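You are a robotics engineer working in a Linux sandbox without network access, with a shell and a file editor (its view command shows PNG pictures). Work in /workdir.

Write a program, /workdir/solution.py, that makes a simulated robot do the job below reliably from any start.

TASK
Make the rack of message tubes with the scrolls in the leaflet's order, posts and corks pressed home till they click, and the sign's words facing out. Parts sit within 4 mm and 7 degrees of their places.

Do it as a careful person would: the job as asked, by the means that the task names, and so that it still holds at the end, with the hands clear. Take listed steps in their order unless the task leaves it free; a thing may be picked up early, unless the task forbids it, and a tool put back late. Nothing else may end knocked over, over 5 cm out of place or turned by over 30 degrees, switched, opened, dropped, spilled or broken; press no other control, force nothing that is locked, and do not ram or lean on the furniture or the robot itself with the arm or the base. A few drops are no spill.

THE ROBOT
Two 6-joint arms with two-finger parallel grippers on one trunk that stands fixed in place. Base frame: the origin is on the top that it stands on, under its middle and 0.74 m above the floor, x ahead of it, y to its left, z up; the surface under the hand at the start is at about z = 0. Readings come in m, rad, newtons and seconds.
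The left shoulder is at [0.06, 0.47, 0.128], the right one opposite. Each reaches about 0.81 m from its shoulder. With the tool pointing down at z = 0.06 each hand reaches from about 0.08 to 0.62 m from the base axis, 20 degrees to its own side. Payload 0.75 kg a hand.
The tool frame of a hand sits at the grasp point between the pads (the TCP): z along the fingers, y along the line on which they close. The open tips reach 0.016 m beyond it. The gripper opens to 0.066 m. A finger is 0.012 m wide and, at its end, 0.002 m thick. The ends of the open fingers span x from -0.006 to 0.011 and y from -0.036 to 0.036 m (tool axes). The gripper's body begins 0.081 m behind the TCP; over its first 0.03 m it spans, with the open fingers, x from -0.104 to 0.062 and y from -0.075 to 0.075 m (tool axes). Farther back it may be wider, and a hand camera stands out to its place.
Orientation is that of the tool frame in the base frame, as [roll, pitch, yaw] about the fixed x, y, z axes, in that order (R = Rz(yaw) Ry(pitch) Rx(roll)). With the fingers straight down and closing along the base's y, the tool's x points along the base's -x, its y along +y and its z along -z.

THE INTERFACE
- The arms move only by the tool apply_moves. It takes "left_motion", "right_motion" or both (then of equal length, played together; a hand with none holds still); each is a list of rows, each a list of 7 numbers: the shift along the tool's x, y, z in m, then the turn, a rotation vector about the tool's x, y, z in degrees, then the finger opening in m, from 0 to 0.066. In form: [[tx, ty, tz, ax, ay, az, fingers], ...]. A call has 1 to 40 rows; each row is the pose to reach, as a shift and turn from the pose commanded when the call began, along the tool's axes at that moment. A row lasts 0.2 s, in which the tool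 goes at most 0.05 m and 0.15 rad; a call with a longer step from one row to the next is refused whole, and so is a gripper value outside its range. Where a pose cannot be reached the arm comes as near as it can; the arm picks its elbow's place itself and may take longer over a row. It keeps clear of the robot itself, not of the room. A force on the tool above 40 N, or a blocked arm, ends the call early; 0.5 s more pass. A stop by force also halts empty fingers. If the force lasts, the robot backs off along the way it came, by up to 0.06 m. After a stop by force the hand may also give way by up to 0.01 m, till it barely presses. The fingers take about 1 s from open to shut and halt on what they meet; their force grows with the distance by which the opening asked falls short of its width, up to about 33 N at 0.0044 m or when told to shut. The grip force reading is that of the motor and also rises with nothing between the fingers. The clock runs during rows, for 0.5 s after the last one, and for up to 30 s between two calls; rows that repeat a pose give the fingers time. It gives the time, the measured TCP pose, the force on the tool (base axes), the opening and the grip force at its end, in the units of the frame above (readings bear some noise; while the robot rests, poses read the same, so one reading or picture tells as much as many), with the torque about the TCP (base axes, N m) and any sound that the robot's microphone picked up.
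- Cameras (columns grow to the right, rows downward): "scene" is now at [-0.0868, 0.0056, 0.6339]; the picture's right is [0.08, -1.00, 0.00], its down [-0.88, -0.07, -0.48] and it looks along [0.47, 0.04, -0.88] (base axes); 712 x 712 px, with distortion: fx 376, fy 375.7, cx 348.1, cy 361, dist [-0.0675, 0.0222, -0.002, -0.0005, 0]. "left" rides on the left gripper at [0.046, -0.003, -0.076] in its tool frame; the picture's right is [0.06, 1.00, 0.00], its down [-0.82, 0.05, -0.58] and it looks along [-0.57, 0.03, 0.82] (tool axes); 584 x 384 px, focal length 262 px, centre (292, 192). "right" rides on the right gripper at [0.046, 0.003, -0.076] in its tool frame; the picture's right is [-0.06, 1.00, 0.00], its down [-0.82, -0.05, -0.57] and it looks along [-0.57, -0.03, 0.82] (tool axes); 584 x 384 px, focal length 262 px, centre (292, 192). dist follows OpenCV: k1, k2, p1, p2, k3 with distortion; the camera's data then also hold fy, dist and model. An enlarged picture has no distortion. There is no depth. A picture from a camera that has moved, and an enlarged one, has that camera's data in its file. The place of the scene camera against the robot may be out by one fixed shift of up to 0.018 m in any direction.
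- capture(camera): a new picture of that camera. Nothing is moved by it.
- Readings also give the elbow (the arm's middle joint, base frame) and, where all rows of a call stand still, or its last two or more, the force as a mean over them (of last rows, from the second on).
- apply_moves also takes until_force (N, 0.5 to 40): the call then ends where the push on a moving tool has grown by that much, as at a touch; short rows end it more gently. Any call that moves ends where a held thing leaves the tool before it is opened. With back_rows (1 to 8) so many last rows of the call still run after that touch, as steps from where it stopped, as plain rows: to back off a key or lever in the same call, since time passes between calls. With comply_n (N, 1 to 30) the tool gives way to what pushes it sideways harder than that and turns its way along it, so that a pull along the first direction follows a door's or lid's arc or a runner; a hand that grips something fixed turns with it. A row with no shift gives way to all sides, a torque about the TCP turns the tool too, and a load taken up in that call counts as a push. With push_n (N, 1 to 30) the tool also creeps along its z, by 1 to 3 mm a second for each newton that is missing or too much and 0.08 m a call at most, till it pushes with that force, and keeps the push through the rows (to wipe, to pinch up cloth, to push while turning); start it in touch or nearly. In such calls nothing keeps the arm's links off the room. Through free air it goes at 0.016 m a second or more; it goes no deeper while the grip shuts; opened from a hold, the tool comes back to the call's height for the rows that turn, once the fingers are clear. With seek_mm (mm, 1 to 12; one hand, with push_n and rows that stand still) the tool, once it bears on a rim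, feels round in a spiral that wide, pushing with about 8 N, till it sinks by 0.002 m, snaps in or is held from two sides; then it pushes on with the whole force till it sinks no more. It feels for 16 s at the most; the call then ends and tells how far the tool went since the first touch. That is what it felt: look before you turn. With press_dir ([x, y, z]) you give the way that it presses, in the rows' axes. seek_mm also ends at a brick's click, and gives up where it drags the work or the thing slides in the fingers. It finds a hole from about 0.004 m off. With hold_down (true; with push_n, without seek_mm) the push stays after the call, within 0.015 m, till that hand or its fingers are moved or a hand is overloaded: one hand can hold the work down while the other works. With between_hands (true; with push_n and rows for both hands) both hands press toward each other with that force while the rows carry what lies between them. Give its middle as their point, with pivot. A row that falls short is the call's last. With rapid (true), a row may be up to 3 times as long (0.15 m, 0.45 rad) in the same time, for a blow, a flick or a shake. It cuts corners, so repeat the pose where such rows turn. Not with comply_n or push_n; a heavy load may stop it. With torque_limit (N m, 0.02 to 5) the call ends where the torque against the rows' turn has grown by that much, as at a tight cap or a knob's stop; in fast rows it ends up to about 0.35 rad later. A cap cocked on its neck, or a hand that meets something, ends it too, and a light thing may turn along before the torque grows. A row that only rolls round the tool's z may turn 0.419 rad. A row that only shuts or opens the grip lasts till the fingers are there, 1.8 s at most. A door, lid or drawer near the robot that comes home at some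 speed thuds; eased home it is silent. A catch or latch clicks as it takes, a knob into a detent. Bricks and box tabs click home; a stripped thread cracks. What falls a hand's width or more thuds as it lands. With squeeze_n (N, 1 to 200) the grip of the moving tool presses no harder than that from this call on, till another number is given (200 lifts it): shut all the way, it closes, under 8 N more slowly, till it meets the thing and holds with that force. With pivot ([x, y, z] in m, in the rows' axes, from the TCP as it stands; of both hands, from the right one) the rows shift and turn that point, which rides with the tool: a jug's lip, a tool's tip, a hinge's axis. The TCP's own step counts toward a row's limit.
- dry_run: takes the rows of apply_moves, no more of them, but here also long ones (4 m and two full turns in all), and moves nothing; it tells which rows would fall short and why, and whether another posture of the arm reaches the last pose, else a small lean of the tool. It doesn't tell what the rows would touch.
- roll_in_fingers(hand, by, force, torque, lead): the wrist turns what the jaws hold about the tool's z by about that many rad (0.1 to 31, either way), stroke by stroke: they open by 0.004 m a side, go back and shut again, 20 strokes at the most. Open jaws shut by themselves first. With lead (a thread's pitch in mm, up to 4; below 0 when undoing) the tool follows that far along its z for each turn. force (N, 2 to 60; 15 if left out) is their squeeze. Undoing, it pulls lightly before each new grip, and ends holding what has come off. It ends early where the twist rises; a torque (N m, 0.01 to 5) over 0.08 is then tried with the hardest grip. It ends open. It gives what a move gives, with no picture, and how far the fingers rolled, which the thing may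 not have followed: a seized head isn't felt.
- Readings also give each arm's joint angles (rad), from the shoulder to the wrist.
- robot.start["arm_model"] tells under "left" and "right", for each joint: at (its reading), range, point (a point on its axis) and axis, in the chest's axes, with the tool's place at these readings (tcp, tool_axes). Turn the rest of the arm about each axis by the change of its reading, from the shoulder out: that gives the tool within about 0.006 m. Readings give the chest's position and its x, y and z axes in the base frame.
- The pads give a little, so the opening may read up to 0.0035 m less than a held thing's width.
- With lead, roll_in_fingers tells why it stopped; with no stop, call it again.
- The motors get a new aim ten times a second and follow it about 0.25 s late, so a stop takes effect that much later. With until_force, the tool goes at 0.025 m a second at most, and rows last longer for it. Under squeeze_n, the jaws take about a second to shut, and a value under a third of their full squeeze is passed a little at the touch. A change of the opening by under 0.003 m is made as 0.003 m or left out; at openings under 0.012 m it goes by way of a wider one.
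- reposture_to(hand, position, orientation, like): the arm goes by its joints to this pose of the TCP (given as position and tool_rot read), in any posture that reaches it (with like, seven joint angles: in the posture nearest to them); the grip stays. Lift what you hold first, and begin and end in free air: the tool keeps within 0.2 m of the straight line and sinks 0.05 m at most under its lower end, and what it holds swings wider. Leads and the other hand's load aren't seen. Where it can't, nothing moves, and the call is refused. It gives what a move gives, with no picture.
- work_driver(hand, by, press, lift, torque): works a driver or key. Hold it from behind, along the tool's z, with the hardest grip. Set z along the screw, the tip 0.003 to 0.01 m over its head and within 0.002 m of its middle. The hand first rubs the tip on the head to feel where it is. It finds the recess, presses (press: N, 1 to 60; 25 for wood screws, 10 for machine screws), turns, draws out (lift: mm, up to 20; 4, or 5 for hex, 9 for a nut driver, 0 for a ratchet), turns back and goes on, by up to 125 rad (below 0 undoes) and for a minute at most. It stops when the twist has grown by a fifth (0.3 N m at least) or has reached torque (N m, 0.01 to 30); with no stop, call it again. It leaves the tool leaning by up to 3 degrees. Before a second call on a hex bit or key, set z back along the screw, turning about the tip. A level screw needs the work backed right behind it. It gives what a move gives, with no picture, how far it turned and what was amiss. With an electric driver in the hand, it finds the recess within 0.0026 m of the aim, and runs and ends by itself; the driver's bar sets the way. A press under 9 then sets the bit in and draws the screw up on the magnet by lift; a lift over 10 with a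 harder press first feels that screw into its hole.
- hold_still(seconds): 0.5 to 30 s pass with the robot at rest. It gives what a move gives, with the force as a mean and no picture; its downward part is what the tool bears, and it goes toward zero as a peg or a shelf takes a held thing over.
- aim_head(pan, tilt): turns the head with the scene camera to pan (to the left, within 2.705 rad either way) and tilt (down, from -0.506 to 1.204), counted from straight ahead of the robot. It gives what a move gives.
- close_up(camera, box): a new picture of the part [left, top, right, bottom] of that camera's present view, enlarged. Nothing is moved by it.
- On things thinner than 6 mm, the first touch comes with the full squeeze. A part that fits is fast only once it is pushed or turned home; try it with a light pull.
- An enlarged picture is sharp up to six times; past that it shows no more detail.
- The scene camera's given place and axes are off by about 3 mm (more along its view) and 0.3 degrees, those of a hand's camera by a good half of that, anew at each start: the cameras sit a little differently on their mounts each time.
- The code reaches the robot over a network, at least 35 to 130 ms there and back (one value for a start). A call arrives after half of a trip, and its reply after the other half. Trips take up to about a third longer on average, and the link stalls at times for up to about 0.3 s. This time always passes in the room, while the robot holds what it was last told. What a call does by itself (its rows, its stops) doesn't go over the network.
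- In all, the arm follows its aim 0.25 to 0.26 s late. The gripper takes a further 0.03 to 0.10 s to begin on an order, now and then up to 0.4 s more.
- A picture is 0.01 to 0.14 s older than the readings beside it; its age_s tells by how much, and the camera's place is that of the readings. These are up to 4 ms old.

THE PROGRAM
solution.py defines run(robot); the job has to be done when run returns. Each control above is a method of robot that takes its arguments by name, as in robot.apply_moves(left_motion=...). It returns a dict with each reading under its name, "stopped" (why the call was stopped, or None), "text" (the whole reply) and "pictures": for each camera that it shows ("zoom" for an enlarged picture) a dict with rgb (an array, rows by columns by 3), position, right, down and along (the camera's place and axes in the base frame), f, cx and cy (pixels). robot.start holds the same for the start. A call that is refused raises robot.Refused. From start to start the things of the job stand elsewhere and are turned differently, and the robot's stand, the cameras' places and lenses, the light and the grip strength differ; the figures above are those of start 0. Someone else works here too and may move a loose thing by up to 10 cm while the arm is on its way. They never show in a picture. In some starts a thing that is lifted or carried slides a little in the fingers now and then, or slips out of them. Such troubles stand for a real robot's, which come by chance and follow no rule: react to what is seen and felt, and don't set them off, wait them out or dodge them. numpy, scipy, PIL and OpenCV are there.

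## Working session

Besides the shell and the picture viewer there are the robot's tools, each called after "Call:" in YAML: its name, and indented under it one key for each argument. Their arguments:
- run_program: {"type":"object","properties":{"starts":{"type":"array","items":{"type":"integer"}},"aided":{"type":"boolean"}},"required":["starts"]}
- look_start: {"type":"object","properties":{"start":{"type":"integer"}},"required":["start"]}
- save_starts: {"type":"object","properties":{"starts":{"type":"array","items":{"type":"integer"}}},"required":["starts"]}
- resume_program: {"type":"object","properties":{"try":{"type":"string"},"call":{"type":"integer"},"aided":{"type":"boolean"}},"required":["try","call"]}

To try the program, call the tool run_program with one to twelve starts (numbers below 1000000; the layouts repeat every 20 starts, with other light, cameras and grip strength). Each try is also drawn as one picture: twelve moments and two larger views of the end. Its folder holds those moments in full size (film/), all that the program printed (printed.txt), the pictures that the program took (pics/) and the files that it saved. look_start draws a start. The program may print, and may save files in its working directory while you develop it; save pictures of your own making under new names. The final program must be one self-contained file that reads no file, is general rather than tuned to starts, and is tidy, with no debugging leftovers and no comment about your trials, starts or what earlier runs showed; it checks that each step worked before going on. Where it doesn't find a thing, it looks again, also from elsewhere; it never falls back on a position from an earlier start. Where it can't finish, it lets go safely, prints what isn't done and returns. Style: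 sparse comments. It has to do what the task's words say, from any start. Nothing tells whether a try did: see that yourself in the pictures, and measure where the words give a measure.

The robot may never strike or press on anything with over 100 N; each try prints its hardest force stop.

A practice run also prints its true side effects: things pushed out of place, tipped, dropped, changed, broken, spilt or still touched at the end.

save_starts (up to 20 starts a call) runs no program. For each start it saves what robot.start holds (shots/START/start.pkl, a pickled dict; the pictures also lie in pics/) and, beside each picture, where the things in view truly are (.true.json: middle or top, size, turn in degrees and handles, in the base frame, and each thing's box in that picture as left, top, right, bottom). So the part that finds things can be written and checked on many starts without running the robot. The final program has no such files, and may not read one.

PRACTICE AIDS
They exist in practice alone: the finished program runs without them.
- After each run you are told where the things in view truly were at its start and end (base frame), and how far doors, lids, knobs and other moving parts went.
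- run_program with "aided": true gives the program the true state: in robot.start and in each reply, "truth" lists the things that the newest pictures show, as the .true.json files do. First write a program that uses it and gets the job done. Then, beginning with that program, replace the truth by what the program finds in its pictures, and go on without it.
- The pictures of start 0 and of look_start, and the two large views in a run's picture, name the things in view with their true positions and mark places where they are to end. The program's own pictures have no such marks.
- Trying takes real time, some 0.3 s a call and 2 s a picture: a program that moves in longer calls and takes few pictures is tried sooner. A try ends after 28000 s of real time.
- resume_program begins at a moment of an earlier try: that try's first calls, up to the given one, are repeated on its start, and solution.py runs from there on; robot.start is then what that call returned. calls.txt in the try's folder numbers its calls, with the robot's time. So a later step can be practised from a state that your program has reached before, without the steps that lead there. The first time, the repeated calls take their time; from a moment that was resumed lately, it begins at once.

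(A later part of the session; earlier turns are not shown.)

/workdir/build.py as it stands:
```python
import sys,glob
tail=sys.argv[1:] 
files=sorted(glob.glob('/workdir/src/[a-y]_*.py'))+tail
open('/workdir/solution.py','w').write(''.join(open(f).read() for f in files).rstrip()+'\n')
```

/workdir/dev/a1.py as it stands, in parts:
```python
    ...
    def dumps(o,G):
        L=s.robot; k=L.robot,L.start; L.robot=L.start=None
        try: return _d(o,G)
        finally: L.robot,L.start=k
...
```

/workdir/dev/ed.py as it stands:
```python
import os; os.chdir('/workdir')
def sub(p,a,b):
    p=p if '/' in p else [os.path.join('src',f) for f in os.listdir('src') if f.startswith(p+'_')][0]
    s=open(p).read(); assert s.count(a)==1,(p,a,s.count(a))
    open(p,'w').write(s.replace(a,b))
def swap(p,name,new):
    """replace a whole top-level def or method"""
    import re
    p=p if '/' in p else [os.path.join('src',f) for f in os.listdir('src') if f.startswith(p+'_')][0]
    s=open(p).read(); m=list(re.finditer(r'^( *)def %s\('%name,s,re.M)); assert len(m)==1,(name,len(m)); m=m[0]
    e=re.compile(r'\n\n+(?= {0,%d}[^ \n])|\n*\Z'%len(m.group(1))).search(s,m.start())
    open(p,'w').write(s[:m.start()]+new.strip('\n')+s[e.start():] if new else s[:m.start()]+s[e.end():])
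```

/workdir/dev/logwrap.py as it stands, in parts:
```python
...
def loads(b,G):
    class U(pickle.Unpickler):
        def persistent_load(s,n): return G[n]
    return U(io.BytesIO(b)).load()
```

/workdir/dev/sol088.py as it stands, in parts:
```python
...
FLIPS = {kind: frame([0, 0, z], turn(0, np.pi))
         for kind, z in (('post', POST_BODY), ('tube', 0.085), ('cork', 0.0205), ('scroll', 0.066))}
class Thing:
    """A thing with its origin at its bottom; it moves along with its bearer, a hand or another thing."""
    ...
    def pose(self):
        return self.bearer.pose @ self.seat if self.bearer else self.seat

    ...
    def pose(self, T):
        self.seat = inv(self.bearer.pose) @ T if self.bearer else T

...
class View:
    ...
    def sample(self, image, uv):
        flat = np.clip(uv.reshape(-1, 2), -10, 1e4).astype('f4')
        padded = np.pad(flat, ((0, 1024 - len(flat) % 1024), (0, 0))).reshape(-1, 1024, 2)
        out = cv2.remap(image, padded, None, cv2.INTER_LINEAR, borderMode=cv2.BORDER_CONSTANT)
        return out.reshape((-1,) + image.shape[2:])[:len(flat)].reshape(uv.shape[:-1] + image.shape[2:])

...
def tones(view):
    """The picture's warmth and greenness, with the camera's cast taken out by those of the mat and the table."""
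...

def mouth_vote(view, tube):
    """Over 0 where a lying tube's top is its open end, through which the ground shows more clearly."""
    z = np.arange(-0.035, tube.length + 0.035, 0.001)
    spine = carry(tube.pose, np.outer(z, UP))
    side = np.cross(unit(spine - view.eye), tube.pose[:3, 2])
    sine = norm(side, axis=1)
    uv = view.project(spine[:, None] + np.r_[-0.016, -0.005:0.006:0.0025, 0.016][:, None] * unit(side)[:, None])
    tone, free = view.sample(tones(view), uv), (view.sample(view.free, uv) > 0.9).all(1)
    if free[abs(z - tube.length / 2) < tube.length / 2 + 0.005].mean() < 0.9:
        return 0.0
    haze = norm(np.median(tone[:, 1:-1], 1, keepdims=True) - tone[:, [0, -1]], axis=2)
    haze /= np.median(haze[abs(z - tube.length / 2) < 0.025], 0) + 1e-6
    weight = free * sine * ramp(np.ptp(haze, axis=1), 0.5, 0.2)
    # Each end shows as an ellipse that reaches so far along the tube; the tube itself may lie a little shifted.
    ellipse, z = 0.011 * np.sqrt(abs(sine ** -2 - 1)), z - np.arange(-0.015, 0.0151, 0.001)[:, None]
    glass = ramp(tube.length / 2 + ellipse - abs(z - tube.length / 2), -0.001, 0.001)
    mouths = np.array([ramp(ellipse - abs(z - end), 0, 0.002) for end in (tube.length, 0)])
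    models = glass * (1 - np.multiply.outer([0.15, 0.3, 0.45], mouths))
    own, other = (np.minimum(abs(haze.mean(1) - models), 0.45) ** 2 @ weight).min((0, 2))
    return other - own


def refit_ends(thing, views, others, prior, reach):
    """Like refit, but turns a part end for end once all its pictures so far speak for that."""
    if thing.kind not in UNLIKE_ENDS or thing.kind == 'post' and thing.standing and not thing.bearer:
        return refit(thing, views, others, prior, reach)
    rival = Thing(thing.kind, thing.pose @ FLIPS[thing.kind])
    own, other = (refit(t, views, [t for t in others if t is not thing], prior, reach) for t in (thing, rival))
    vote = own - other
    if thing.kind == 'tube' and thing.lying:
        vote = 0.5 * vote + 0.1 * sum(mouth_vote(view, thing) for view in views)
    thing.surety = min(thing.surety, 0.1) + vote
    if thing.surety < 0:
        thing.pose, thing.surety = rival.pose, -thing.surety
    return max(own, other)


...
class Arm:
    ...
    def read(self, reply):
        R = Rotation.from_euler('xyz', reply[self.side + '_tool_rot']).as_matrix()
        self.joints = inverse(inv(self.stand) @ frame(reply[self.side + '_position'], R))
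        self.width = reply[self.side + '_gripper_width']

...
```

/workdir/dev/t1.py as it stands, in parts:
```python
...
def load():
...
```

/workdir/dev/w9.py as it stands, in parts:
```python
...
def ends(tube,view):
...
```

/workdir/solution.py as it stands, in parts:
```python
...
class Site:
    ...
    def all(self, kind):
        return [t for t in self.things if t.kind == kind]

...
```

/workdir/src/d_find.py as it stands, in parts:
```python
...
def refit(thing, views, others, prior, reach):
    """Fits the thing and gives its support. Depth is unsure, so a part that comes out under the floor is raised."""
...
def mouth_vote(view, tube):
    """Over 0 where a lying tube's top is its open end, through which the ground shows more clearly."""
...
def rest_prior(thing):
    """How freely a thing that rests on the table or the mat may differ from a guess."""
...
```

View /workdir/v/a.png

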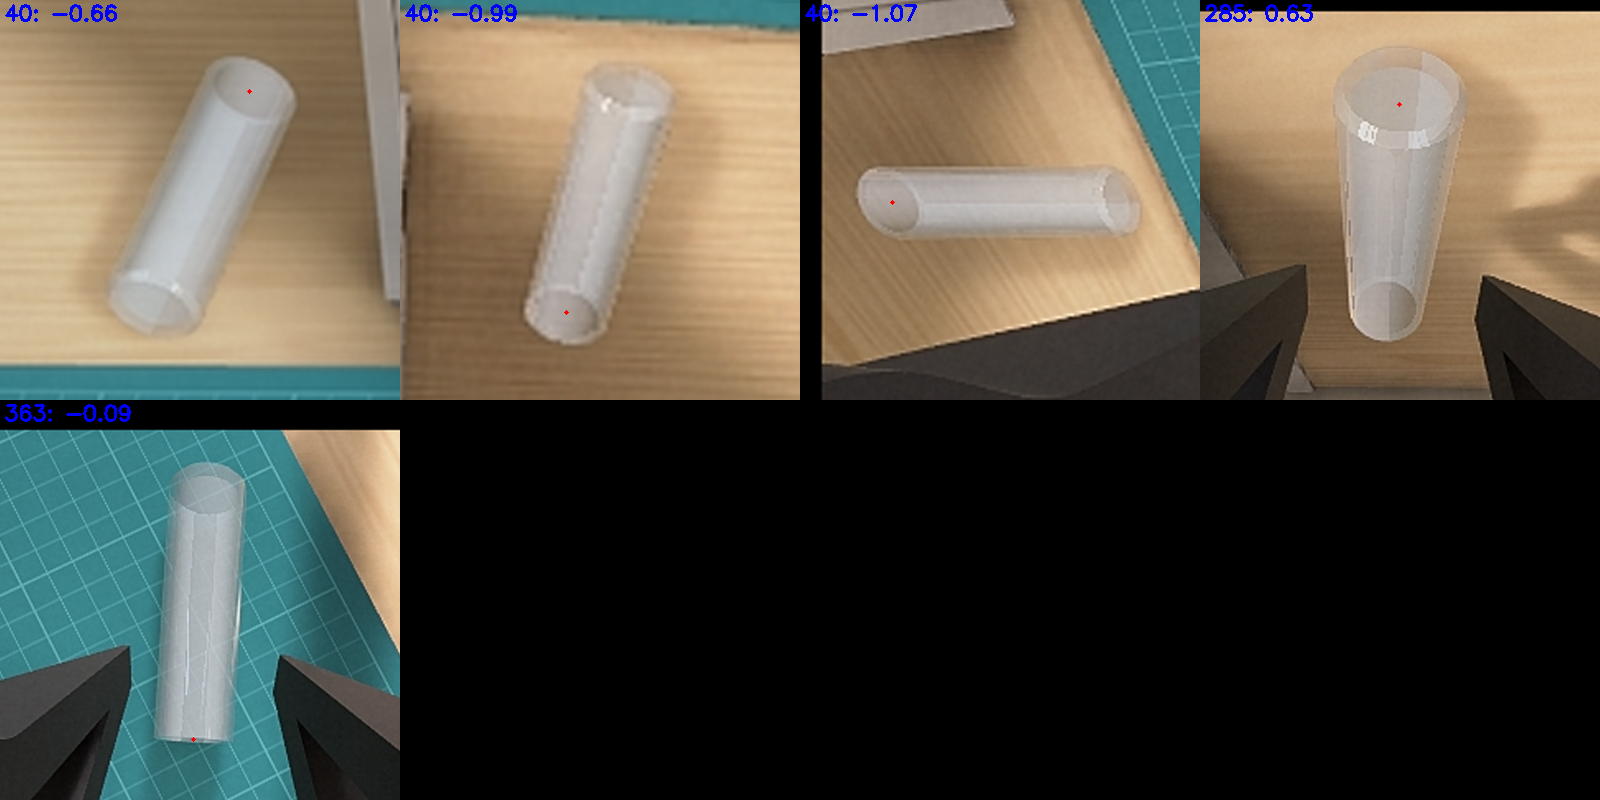

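```bash
cd /workdir; cat dev/tubeset.py | head -60; ls dev/tubes | wc -l; grep -l "dev/tubes" dev/*.py; ls -t dev/*.py | head -40 | tr '\n' ' '
```

```text
import sys,os,glob; sys.path.insert(0,'/workdir/dev')
D=os.path.abspath(sys.argv[1]); os.chdir(D)
exec(open(D+'/solution.py').read())
picture=lambda *a:0
REC=[]; PAR={}; FINAL={}; KEEP=[]
def grab(ctx,t,views):
    KEEP.append(t)
    for v in views:
        uv=v.project(carry(t.pose,t.corners())); lo=np.maximum(uv.min(0)-25,0).astype(int); hi=np.minimum(uv.max(0)+25,v.size).astype(int)
        if (hi-lo).min()<30 or ((carry(t.pose,t.corners())-v.eye)@v.pose[:3,2]).min()<.01: continue
        sl=np.s_[lo[1]:hi[1],lo[0]:hi[0]]
        REC.append(dict(run=os.path.basename(D),call=calls(),ctx=ctx,id=id(t),par=PAR.get(id(t),0),pose=t.pose.copy(),eye=v.pose.copy(),f=v.f,centre=v.centre-lo,rgb=v.rgb[sl].copy(),free=v.free[sl].astype('u1'),tones=tones(v)[sl].astype('f2'),hand=v.rgb.shape[1]==584))
LAST=[]
@hook(Site,'watch')
def _(old,s,*a):
    LAST[:]=r=old(s,*a); return r
DEPTH=[0]
@hook(G,'refit_ends')
def _(old,t,views,*a):
    z=t.pose[:3,2].copy(); r=old(t,views,*a)
    if t.kind=='tube' and not DEPTH[0]:
        PAR[id(t)]=PAR.get(id(t),0)^int(z@t.pose[:3,2]<0); grab('survey',t,views)
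    return r
def around(ctx,t,f):
    if t.kind!='tube': return f()
    z=t.pose[:3,2].copy(); DEPTH[0]=1; LAST[:]=[]
    try: return f()
    finally:
        DEPTH[0]=0; PAR[id(t)]=PAR.get(id(t),0)^int(z@t.pose[:3,2]<0); grab(ctx,t,LAST)
@hook(G,'see_thing')
def _(old,site,arm,t): return around('see',t,lambda:old(site,arm,t))
@hook(G,'see_hold')
def _(old,site,arm,*a): return around('hold',arm.held,lambda:old(site,arm,*a))
@hook(G,'inspect')
def _(old,site,t,y): return around('inspect',t,lambda:old(site,t,y))
@hook(G,'let_go')
def _(old,site,arm,b,pose):
    if arm.held.kind=='tube' and b is not None: FINAL[id(arm.held)]=PAR.get(id(arm.held),0)^hasattr(arm.held,'forced')
    old(site,arm,b,pose)
try:
    ROBOT=logwrap.Replay(D); s=Site(ROBOT); s.orient()
    for st in list(steps(s))[:10]: persist(s,*st)
except BaseException as e: print(D[-12:],repr(e)[:80])
for r in REC: r['right']=None if r['id'] not in FINAL else r['par']==FINAL[r['id']]
pickle.dump(REC,open('/workdir/dev/tubes/%s.pkl'%os.path.basename(D),'wb'))
print(D[-12:],len(REC),len(FINAL),sum(r['right'] is False for r in REC),flush=True)
42
dev/t1.py
dev/tubeset.py
dev/d4.py dev/d3.py dev/d1.py dev/old_dev.py dev/sol088.py dev/d2.py dev/tilttail.py dev/devtail.py dev/oldtail.py dev/b5.py dev/b4.py dev/b3.py dev/b2.py dev/b1.py dev/a9.py dev/a8.py dev/a7.py dev/a6.py dev/a5.py dev/lookset.py dev/a4.py dev/a3.py dev/a2.py dev/a1.py dev/sol082.py dev/leantail.py dev/fliptail.py dev/t7.py dev/t6.py dev/t5.py dev/t4.py dev/t3.py dev/t2.py dev/tubeset.py dev/t1.py dev/last.py dev/ends.py dev/sol071.py dev/q5.py dev/q3.py 
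```

```bash
cd /workdir; cat dev/t1.py; echo ------; cat dev/t6.py; echo -----; cat dev/t7.py
```

```text
import glob,pickle,sys
exec(open('/workdir/dev/sol071.py').read())
def load():
    R=[]
    for f in sorted(glob.glob('/workdir/dev/tubes/*.pkl')):
        for r in pickle.load(open(f,'rb')):
            if r['right'] is None: continue
            v=View(dict(f=r['f'],rgb=r['rgb'],cx=r['centre'][0]+.5,cy=r['centre'][1]+.5),r['eye'])
            v.free=r['free'].astype('f4'); v.tones=r['tones'].astype('f4')
            t=Thing('tube',r['pose'] if r['right'] else r['pose']@FLIPS['tube'])
            r['v'],r['t']=v,t; r['lying']=abs(t.pose[2,2])<.7; R.append(r)
    return R
def veil(view,t,z,inward,img=None):
    img=view.tones if img is None else img
    end=t.at(z=z); ray=unit(end-view.eye); a=inward*t.pose[:3,2]
    side=unit(np.cross(ray,a)); ahead=unit(a-ray*(ray@a)); k=abs(ray@a)
    half=0.010*k
    out=[]
    for mid,spread in ((0,0.45*half),(1.3*half+0.005,0.002)):
        rows=end+np.outer(mid+np.linspace(-1,1,3)*spread,ahead)
        on,off=(view.project(rows[:,None]+np.outer(u,side)) for u in (np.linspace(-.006,.006,7),[-.0165,-.0155,.0155,.0165]))
        a_,b_=view.sample(img,on),view.sample(img,off); fa,fb=view.sample(view.free,on)>.9,view.sample(view.free,off)>.9
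        d=norm(a_[:,:,None]-b_[:,None],axis=-1); ok=fa[:,:,None]&fb[:,None]
        out.append((np.median(d[ok]) if ok.sum()>20 else np.nan))
    return out[0],out[1],k
if __name__=='__main__':
    R=load(); print(len(R))
    import collections
    Gs=collections.defaultdict(list)
    for r in R:
        top=veil(r['v'],r['t'],0.085,-1); bot=veil(r['v'],r['t'],0.002,1)
        r['top'],r['bot']=top,bot
        Gs[r['ctx'],r['hand'],r['lying']].append(r)
    for k,rs in sorted(Gs.items()):
        print(k,len(rs))
        for e in ('top','bot'):
            a=np.array([r[e] for r in rs]); ok=np.isfinite(a).all(1)&(a[:,2]>.2)&(a[:,1]>.1)
            if ok.sum(): print('   ',e,ok.sum(),np.percentile(a[ok,0]/a[ok,1],[2,10,25,50,75,90,98]).round(2),'d',np.median(a[ok,1]).round(2))
------
exec(open('/workdir/dev/t5.py').read().split("if __name__==")[0].replace("exec(open('/workdir/dev/t1.py').read().split(\"if __name__\")[0])",open('/workdir/dev/t1.py').read().split("if __name__")[0]))
sys.path.insert(0,'/workdir/dev'); import logwrap
R=[r for r in load() if r['lying'] and r['ctx'] in('see','survey')]
ims=[]
for r in R:
    vt=[mouth_vote(r['v'],r['t'],n) for n in ('tones','mix')]
    if min(vt[0][0],vt[1][0])<-.1 and (r['hand'] or r['ctx']!='see'):
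        v,t=r['v'],r['t']; k=260/max(v.size); im=cv2.resize(r['rgb'],None,fx=k,fy=k,interpolation=cv2.INTER_CUBIC)
        o=np.zeros((290,270,3),'u1'); o[:im.shape[0],:im.shape[1]]=im
        for z,c in ((.085,(255,0,0)),(.002,(0,0,255))):
            for p in v.project(carry(t.pose,circle(0,0,.010,z,.005)[:,:3])): cv2.circle(o,tuple(((p+.5)*k).astype(int).tolist()),1,c,-1)
        cv2.putText(o,'%s:%d %.1f/%.1f %.1f/%.1f'%(r['run'].split('start')[1],r['call'],*vt[0],*vt[1]),(2,280),0,.5,(255,255,0),1); ims.append(o)
logwrap.show(ims,6)
-----
exec(open('/workdir/dev/t1.py').read().split("if __name__")[0])
import collections
def mouth_shows(view, tube, A=(0.55, 0.7, 0.85), need=.9):
    """Over 0 where the picture has a lying tube's open end at its top: the ground shows more clearly through that."""
    z = np.arange(-0.035, tube.length + 0.035, 0.001)
    spine = carry(tube.pose, np.outer(z, UP))
    side = np.cross(unit(spine - view.eye), tube.pose[:3, 2])
    sine = norm(side, axis=1)
    uv = view.project(spine[:, None] + np.r_[-16, -5:6:2.5, 16][:, None] / 1000 * unit(side)[:, None])
    tone, free = view.sample(tones(view), uv), (view.sample(view.free, uv) > 0.9).all(1)
    if free[(z > -0.005) & (z < tube.length + 0.005)].mean() < need:
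        return 0.0
    haze = norm(np.median(tone[:, 1:-1], 1, keepdims=True) - tone[:, [0, -1]], axis=2)
    haze /= np.median(haze[abs(z - tube.length / 2) < 0.025], 0) + 1e-6
    weight = free * sine * ramp(np.ptp(haze, axis=1), 0.5, 0.2)
    # Seen aslant, an end is an ellipse that reaches so far along the tube.
    ellipse, z = 0.011 * np.sqrt(sine ** -2 - 1), z - np.arange(-0.015, 0.0151, 0.001)[:, None]
    glass = ramp(tube.length / 2 + ellipse - abs(z - tube.length / 2), -0.001, 0.001)
    mouths = ramp(ellipse - abs(z - np.array([[[tube.length]], [[0]]])), 0, 0.002)
    models = glass * (1 - np.multiply.outer(1-np.array(A), mouths))
    own, other = (np.minimum(abs(haze.mean(1) - models), 0.45) ** 2 @ weight).min((0, 2))
    return other - own
R=[r for r in load() if r['lying'] and r['ctx'] in('see','survey')]
Ev=collections.defaultdict(list)
for r in R: Ev[r['run'],r['call'],r['id'],r['ctx']].append(r)
E=[]
for k,rs in Ev.items():
    t=rs[0]['t']; vs=[r['v'] for r in rs] if k[3]=='survey' else [rs[0]['v']]
    a,b=Thing('tube',t.pose.copy()),Thing('tube',t.pose@FLIPS['tube'])
    own,other=(refit(x,vs,[],rest_prior(x),.004) for x in (a,b)); E.append((k,own-other,vs,a,b))
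for A in ((.55,.7,.85),(.55,.65,.75,.85,.93)):
  for need in (0.5,.75,.9):
    print(A,need)
    for ctx in ('see','survey'):
        X=np.array([(e,sum(mouth_shows(v,a,A,need) for v in vs),-sum(mouth_shows(v,b,A,need) for v in vs)) for k,e,vs,a,b in E if k[3]==ctx])
        c=X[:,0]+.1*X[:,1:].min(1); print('  ',ctx,'veil',np.sort(X[:,1:].min(1))[:5].round(2),np.median(X[:,1]).round(2),'both',np.sort(c)[:8].round(2),np.median(c).round(2))
for k,e,vs,a,b in E:
    m=sum(mouth_shows(v,a,need=.75) for v in vs)
    if e+.1*m<.03: print(k[0],k[1],k[3],round(e,2),round(m,2))
```

```bash
cd /workdir; ls dev/tubes | tr '\n' ' '; echo; for d in runs/07[2-9]_* runs/08[3-7]_* runs/090_*; do [ -f $d/state00_9.pkl ] && grep -q "tube up -\?0.[0-3]" $d/notes.txt && ! grep -q "FORCED FLIP" $d/notes.txt && [ ! -f dev/tubes/$(basename $d).pkl ] && echo $d; done > dev/todo.txt; cat dev/todo.txt | tr '\n' ' '; time (cat dev/todo.txt | OMP_NUM_THREADS=1 OPENBLAS_NUM_THREADS=1 timeout 560 xargs -P2 -n1 python3 dev/tubeset.py 2>&1 | grep start)
```

```text
057_start109.pkl 057_start116.pkl 057_start117.pkl 057_start118.pkl 057_start119.pkl 057_start129.pkl 057_start133.pkl 057_start149.pkl 058_start120.pkl 058_start124.pkl 058_start125.pkl 058_start126.pkl 058_start128.pkl 058_start140.pkl 058_start153.pkl 058_start169.pkl 066_start221.pkl 066_start224.pkl 066_start229.pkl 066_start232.pkl 066_start236.pkl 066_start238.pkl 067_start240.pkl 067_start245.pkl 067_start246.pkl 067_start247.pkl 067_start251.pkl 067_start254.pkl 070_start260.pkl 070_start261.pkl 070_start262.pkl 070_start263.pkl 070_start264.pkl 070_start268.pkl 073_start311.pkl 073_start315.pkl 074_start15.pkl 074_start17.pkl 074_start3.pkl 074_start37.pkl 074_start6.pkl 074_start9.pkl 
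runs/083_start402 runs/087_start17 runs/087_start3 runs/087_start6 runs/090_start409 runs/090_start422 runs/090_start423 /087_start17 52 5 0
s/087_start3 75 5 0
s/087_start6 53 5 0
083_start402 Trouble('too many setbacks')
083_start402 70 5 0
090_start422 43 5 0
090_start409 60 5 3
090_start423 51 5 7
real	4m8.180s
user	7m38.645s
sys	0m1.396s
```

```bash
cd /workdir; cat > dev/d5.py <<'EOF'
exec(open('/workdir/dev/t1.py').read().split("if __name__")[0].replace('sol071','sol088'))
import collections
R=[r for r in load() if r['lying'] and r['ctx'] in('see','survey')]
Ev=collections.defaultdict(list)
for r in R: Ev[r['run'],r['call'],r['id'],r['ctx']].append(r)
E=[]
for k,rs in Ev.items():
    t=rs[0]['t']; vs=[r['v'] for r in rs] if k[3]=='survey' else [rs[0]['v']]
    a,b=Thing('tube',t.pose.copy()),Thing('tube',t.pose@FLIPS['tube'])
    own,other=(refit(x,vs,[],rest_prior(x),.004) for x in (a,b)); E.append((k,own-other,vs,a,b))
sys.path.insert(0,'/workdir/dev'); import logwrap
open('/workdir/dev/ends.pkl','wb').write(logwrap.dumps(E,globals()))
for ctx in ('survey','see'):
    X=[(round(.5*e+.1*sum(mouth_vote(v,a) for v in vs),2),k[0][-7:],k[1],round(e,2),[round(mouth_vote(v,a),1) for v in vs],(a.middle*1e3).round().astype(int).tolist()) for k,e,vs,a,b in E if k[3]==ctx]
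    print(ctx,len(X),'edge wrong',sum(x[3]<0 for x in X),'mouth wrong',sum(sum(x[4])<0 for x in X))
    for x in sorted(X)[:9]: print('  ',str(x).replace('np.float64',''))
    print('  worst edge',sorted(float(x[3]) for x in X)[:10])
EOF
python3 dev/d5.py
```

```text
survey 47 edge wrong 4 mouth wrong 3
   ((-0.24), 'tart423', 40, (0.08), [(-0.7), (-1.0), (-1.1)], [220, 287, 12])
   ((-0.07), 'tart409', 40, (0.01), [(-0.5), (-0.1), (-0.1)], [213, 244, 13])
   ((-0.0), 'tart149', 40, (0.02), [(-0.2), (0.2), (-0.1)], [216, 245, 13])
   ((0.01), '_start3', 360, (0.01), [(0.0)], [278, 267, 12])
   ((0.02), '_start9', 40, (0.01), [(0.1), (-0.2), (0.2)], [214, 244, 14])
   ((0.05), 'tart109', 40, (0.01), [(0.3), (0.2), 0.0], [213, 243, 14])
   ((0.06), 'tart315', 290, (0.03), [0.0, 0.0, (0.5)], [142, 455, 12])
   ((0.09), 'start37', 40, (0.02), [(0.4), (0.3), (0.2)], [70, 453, 12])
   ((0.1), 'tart263', 465, (-0.01), [(1.1)], [212, 281, 13])
  worst edge [-0.02, -0.02, -0.01, -0.01, -0.0, 0.01, 0.01, 0.01, 0.01, 0.01]
see 78 edge wrong 5 mouth wrong 7
   ((-0.02), '_start3', 389, (-0.05), [(0.0)], [-109, 288, 22])
   ((-0.02), 'tart423', 285, (0.09), [(-0.6)], [220, 289, 14])
   ((-0.01), '_start3', 365, (-0.02), [0.0], [278, 268, 13])
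   ((-0.01), 'start37', 249, (-0.06), [(0.2)], [162, 451, 13])
   ((0.0), '_start6', 483, (0.01), [(-0.0)], [-72, 169, 24])
   ((0.01), 'tart120', 302, (0.04), [(-0.1)], [-70, 172, 22])
   ((0.02), '_start3', 460, (0.04), [0.0], [311, 293, 14])
   ((0.02), 'tart125', 281, (0.07), [(-0.1)], [-78, 280, 23])
   ((0.02), 'tart140', 297, (0.04), [(-0.0)], [-71, 171, 23])
  worst edge [-0.09, -0.07, -0.06, -0.05, -0.02, 0.01, 0.01, 0.01, 0.01, 0.01]
```

```bash
cd /workdir; cat > dev/d6.py <<'EOF'
import sys; sys.path.insert(0,'/workdir/dev'); import logwrap
exec(open('/workdir/dev/sol088.py').read())
E=logwrap.loads(open('/workdir/dev/ends.pkl','rb').read(),globals())
src=open('/workdir/dev/sol088.py').read(); src=src[src.index('def mouth_vote'):src.index('def refit_ends')]
def variant(rep):
    s=src
    for a,b in rep: assert a in s; s=s.replace(a,b)
    g=dict(globals()); exec(s,g); return g['mouth_vote']
V={'base':[]}
for k in (.3,.5,1): V['grey%g'%k]=[('view.sample(tones(view), uv)','view.sample(np.dstack([tones(view),%g*view.grey]).astype("f4"), uv)'%k)]
V['greyonly']=[('view.sample(tones(view), uv)','view.sample(np.dstack([view.grey,view.grey]).astype("f4"), uv)')]
V['faint']=[('[0.15, 0.3, 0.45]','[0.05, 0.15, 0.3, 0.45]')]
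V['faint.5']=V['faint']+V['grey0.5']
V['faint1']=V['faint']+V['grey1']
for n,rep in V.items():
    f=variant(rep); print(n)
    for ctx in ('survey','see'):
        X=np.array([(e,sum(f(v,a) for v in vs),-sum(f(v,b) for v in vs)) for k,e,vs,a,b in E if k[3]==ctx])
        m=X[:,1:].min(1); c=.5*X[:,0]+.1*m
        print('   ',ctx,'m',np.sort(m)[:5].round(1),np.median(m).round(2),'both',np.sort(c)[:8].round(2),np.median(c).round(2))
EOF
python3 dev/d6.py
```

```text
base
    survey m [-2.8 -0.8 -0.1 -0.   0.1] 2.5 both [-0.24 -0.07 -0.    0.01  0.02  0.03  0.06  0.07] 0.27
    see m [-0.6 -0.4 -0.1 -0.1 -0.1] 0.71 both [-0.02 -0.02 -0.01 -0.01  0.    0.01  0.01  0.02] 0.09
grey0.3
    survey m [-3.4 -0.4 -0.   0.   0.2] 2.58 both [-0.3  -0.04  0.01  0.01  0.03  0.03  0.05  0.08] 0.29
    see m [-0.9 -0.5 -0.1 -0.1 -0.1] 0.63 both [-0.05 -0.02 -0.01 -0.01  0.01  0.01  0.01  0.02] 0.09
grey0.5
    survey m [-4.3  0.1  0.2  0.3  0.3] 2.63 both [-0.39  0.01  0.03  0.04  0.05  0.05  0.06  0.09] 0.28
    see m [-1.2 -0.5 -0.2 -0.2 -0.2] 0.63 both [-0.08 -0.01 -0.01 -0.01  0.    0.01  0.01  0.01] 0.09
grey1
    survey m [-6.5  0.3  0.4  0.4  0.8] 2.93 both [-0.61  0.05  0.05  0.06  0.08  0.09  0.1   0.13] 0.3
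    see m [-1.5 -0.8 -0.3 -0.3 -0.3] 0.62 both [-0.11 -0.02 -0.01 -0.01 -0.   -0.   -0.   -0.  ] 0.09
greyonly
    survey m [-3.1 -0.2 -0.1 -0.  -0. ] 0.66 both [-0.27 -0.02 -0.01 -0.    0.01  0.02  0.03  0.03] 0.08
    see m [-1.5 -1.5 -1.1 -1.  -0.7] -0.0 both [-0.11 -0.1  -0.08 -0.07 -0.06 -0.04 -0.04 -0.04] 0.02
faint
    survey m [-2.6 -0.8 -0.1 -0.   0.1] 2.41 both [-0.22 -0.07 -0.    0.01  0.02  0.03  0.05  0.06] 0.25
    see m [-0.5 -0.4 -0.1 -0.1 -0.1] 0.59 both [-0.02 -0.01 -0.01 -0.01  0.01  0.01  0.01  0.02] 0.08
faint.5
    survey m [-3.5  0.1  0.2  0.3  0.3] 2.55 both [-0.31  0.01  0.03  0.04  0.05  0.05  0.06  0.06] 0.27
    see m [-0.9 -0.5 -0.2 -0.2 -0.2] 0.58 both [-0.05 -0.01 -0.01 -0.01  0.    0.01  0.01  0.01] 0.08
faint1
    survey m [-4.9  0.3  0.4  0.4  0.4] 2.86 both [-0.45  0.05  0.05  0.05  0.06  0.09  0.1   0.12] 0.29
    see m [-1.1 -0.8 -0.3 -0.3 -0.3] 0.59 both [-0.07 -0.02 -0.01 -0.01 -0.   -0.   -0.   -0.  ] 0.08
```

```bash
cd /workdir; python3 - <<'EOF'
s=open('/workdir/dev/d6.py').read()
a=s.index("V={"); b=s.index("for n,rep")
s=s[:a]+'''V={}
N="haze /= np.median(haze[abs(z - tube.length / 2) < 0.025], 0) + 1e-6"
for w in (.025,.03):
  for sh in (.6,1):
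    T=[(N,"body=abs(z-tube.length/2)<%g; trend=np.polyfit(z[body]-tube.length/2,np.log(haze[body]+1e-3),1)[0]; haze=haze/np.exp(%g*np.outer(np.clip(z-tube.length/2,-.045,.045),trend)); "%(w,sh)+N)]
    for k in (0,.5,1):
        V['trend%g %g grey%g'%(w,sh,k)]=T+[('view.sample(tones(view), uv)','view.sample(np.dstack([tones(view),%g*view.grey]).astype("f4"), uv)'%k)]
'''+s[b:]
open('/workdir/dev/d7.py','w').write(s)
EOF
python3 dev/d7.py
```

```text
trend0.025 0.6 grey0
    survey m [-1.  -0.9 -0.7 -0.6 -0.5] 1.73 both [-0.08 -0.07 -0.06 -0.04 -0.04 -0.01  0.05  0.07] 0.19
    see m [-0.3 -0.3 -0.1 -0.1 -0.1] 0.45 both [-0.02 -0.02 -0.02 -0.01 -0.    0.02  0.02  0.02] 0.07
trend0.025 0.6 grey0.5
    survey m [-1.2 -0.9 -0.4  0.1  0.1] 1.71 both [-0.09 -0.08 -0.03  0.02  0.03  0.04  0.05  0.07] 0.18
    see m [-0.3 -0.3 -0.1 -0.1 -0.1] 0.49 both [-0.02 -0.01 -0.01 -0.01  0.01  0.01  0.02  0.02] 0.08
trend0.025 0.6 grey1
    survey m [-1.6 -1.3  0.1  0.4  0.5] 1.92 both [-0.12 -0.12  0.02  0.05  0.07  0.07  0.07  0.08] 0.2
    see m [-0.4 -0.2 -0.2 -0.2 -0.2] 0.54 both [-0.01 -0.01 -0.01  0.    0.01  0.01  0.01  0.01] 0.08
trend0.025 1 grey0
    survey m [-1.2 -1.  -0.9 -0.7 -0.4] 1.39 both [-0.11 -0.08 -0.08 -0.05 -0.03 -0.03 -0.02 -0.  ] 0.16
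    see m [-0.9 -0.9 -0.6 -0.4 -0.2] 0.37 both [-0.07 -0.06 -0.05 -0.03 -0.02 -0.01 -0.01  0.  ] 0.07
trend0.025 1 grey0.5
    survey m [-1.1 -1.  -0.6 -0.4 -0.2] 1.23 both [-0.11 -0.08 -0.06 -0.02 -0.01  0.01  0.02  0.03] 0.14
    see m [-1.1 -0.9 -0.8 -0.3 -0.2] 0.45 both [-0.08 -0.07 -0.06 -0.03 -0.02 -0.02 -0.01  0.01] 0.06
trend0.025 1 grey1
    survey m [-1.7 -0.1  0.   0.2  0.2] 1.32 both [-0.16  0.01  0.01  0.03  0.04  0.05  0.06  0.07] 0.14
    see m [-0.8 -0.8 -0.5 -0.4 -0.3] 0.51 both [-0.07 -0.04 -0.03 -0.02 -0.01 -0.01 -0.   -0.  ] 0.07
trend0.03 0.6 grey0
    survey m [-1.4 -1.3 -0.9 -0.6 -0.5] 2.03 both [-0.13 -0.13 -0.06 -0.05 -0.04  0.05  0.05  0.05] 0.2
    see m [-0.4 -0.3 -0.3 -0.2 -0.1] 0.39 both [-0.03 -0.02 -0.02 -0.02 -0.01 -0.01 -0.    0.02] 0.07
trend0.03 0.6 grey0.5
    survey m [-1.1 -0.9 -0.9 -0.6 -0.1] 1.79 both [-0.08 -0.08 -0.07 -0.05 -0.    0.01  0.03  0.03] 0.19
    see m [-0.4 -0.3 -0.3 -0.1 -0.1] 0.4 both [-0.03 -0.02 -0.02 -0.01 -0.01  0.01  0.01  0.02] 0.07
trend0.03 0.6 grey1
    survey m [-1.7 -1.1 -0.1  0.2  0.2] 1.89 both [-0.13 -0.1  -0.    0.02  0.03  0.05  0.05  0.07] 0.22
    see m [-0.4 -0.2 -0.2 -0.2 -0.2] 0.47 both [-0.03 -0.01 -0.01 -0.    0.    0.    0.01  0.01] 0.07
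trend0.03 1 grey0
    survey m [-1.6 -1.2 -1.2 -0.9 -0.9] 1.26 both [-0.15 -0.11 -0.1  -0.08 -0.08 -0.07 -0.04 -0.02] 0.13
    see m [-1.5 -1.3 -0.8 -0.4 -0.4] 0.27 both [-0.13 -0.12 -0.07 -0.04 -0.02 -0.02 -0.01 -0.01] 0.05
trend0.03 1 grey0.5
    survey m [-1.4 -1.2 -1.  -0.5 -0.5] 1.17 both [-0.13 -0.11 -0.1  -0.05 -0.04 -0.04 -0.02 -0.02] 0.14
    see m [-1.4 -1.1 -1.  -0.9 -0.4] 0.28 both [-0.12 -0.09 -0.08 -0.07 -0.04 -0.02 -0.02 -0.01] 0.06
trend0.03 1 grey1
    survey m [-1.7 -0.6 -0.6 -0.5 -0.1] 1.44 both [-0.16 -0.05 -0.05 -0.03 -0.02 -0.01 -0.    0.04] 0.16
    see m [-1.3 -1.  -0.9 -0.3 -0.3] 0.38 both [-0.1  -0.09 -0.05 -0.04 -0.02 -0.01  0.    0.  ] 0.06
```

```bash
cd /workdir; cat > dev/d1.py <<'EOF'
exec(open('/workdir/dev/ed.py').read())
sub('d',"""    tone, free = view.sample(tones(view), uv), (view.sample(view.free, uv) > 0.9).all(1)
""","""    tone = np.dstack([view.sample(tones(view), uv), 0.5 * view.sample(view.grey, uv)])
    free = (view.sample(view.free, uv) > 0.9).all(1)
""")
EOF
python3 dev/d1.py; python3 build.py; python3 - <<'EOF'
import sys; sys.path.insert(0,'/workdir/dev'); import logwrap
exec(open('/workdir/solution.py').read())
E=logwrap.loads(open('/workdir/dev/ends.pkl','rb').read(),globals())
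print(np.sort([.5*e+.1*sum(mouth_vote(v,a) for v in vs) for k,e,vs,a,b in E if k[3]=='survey'])[:6].round(2))
EOF
python3 build.py dev/devtail.py
```

```text
[-0.39  0.01  0.04  0.05  0.05  0.05]
```

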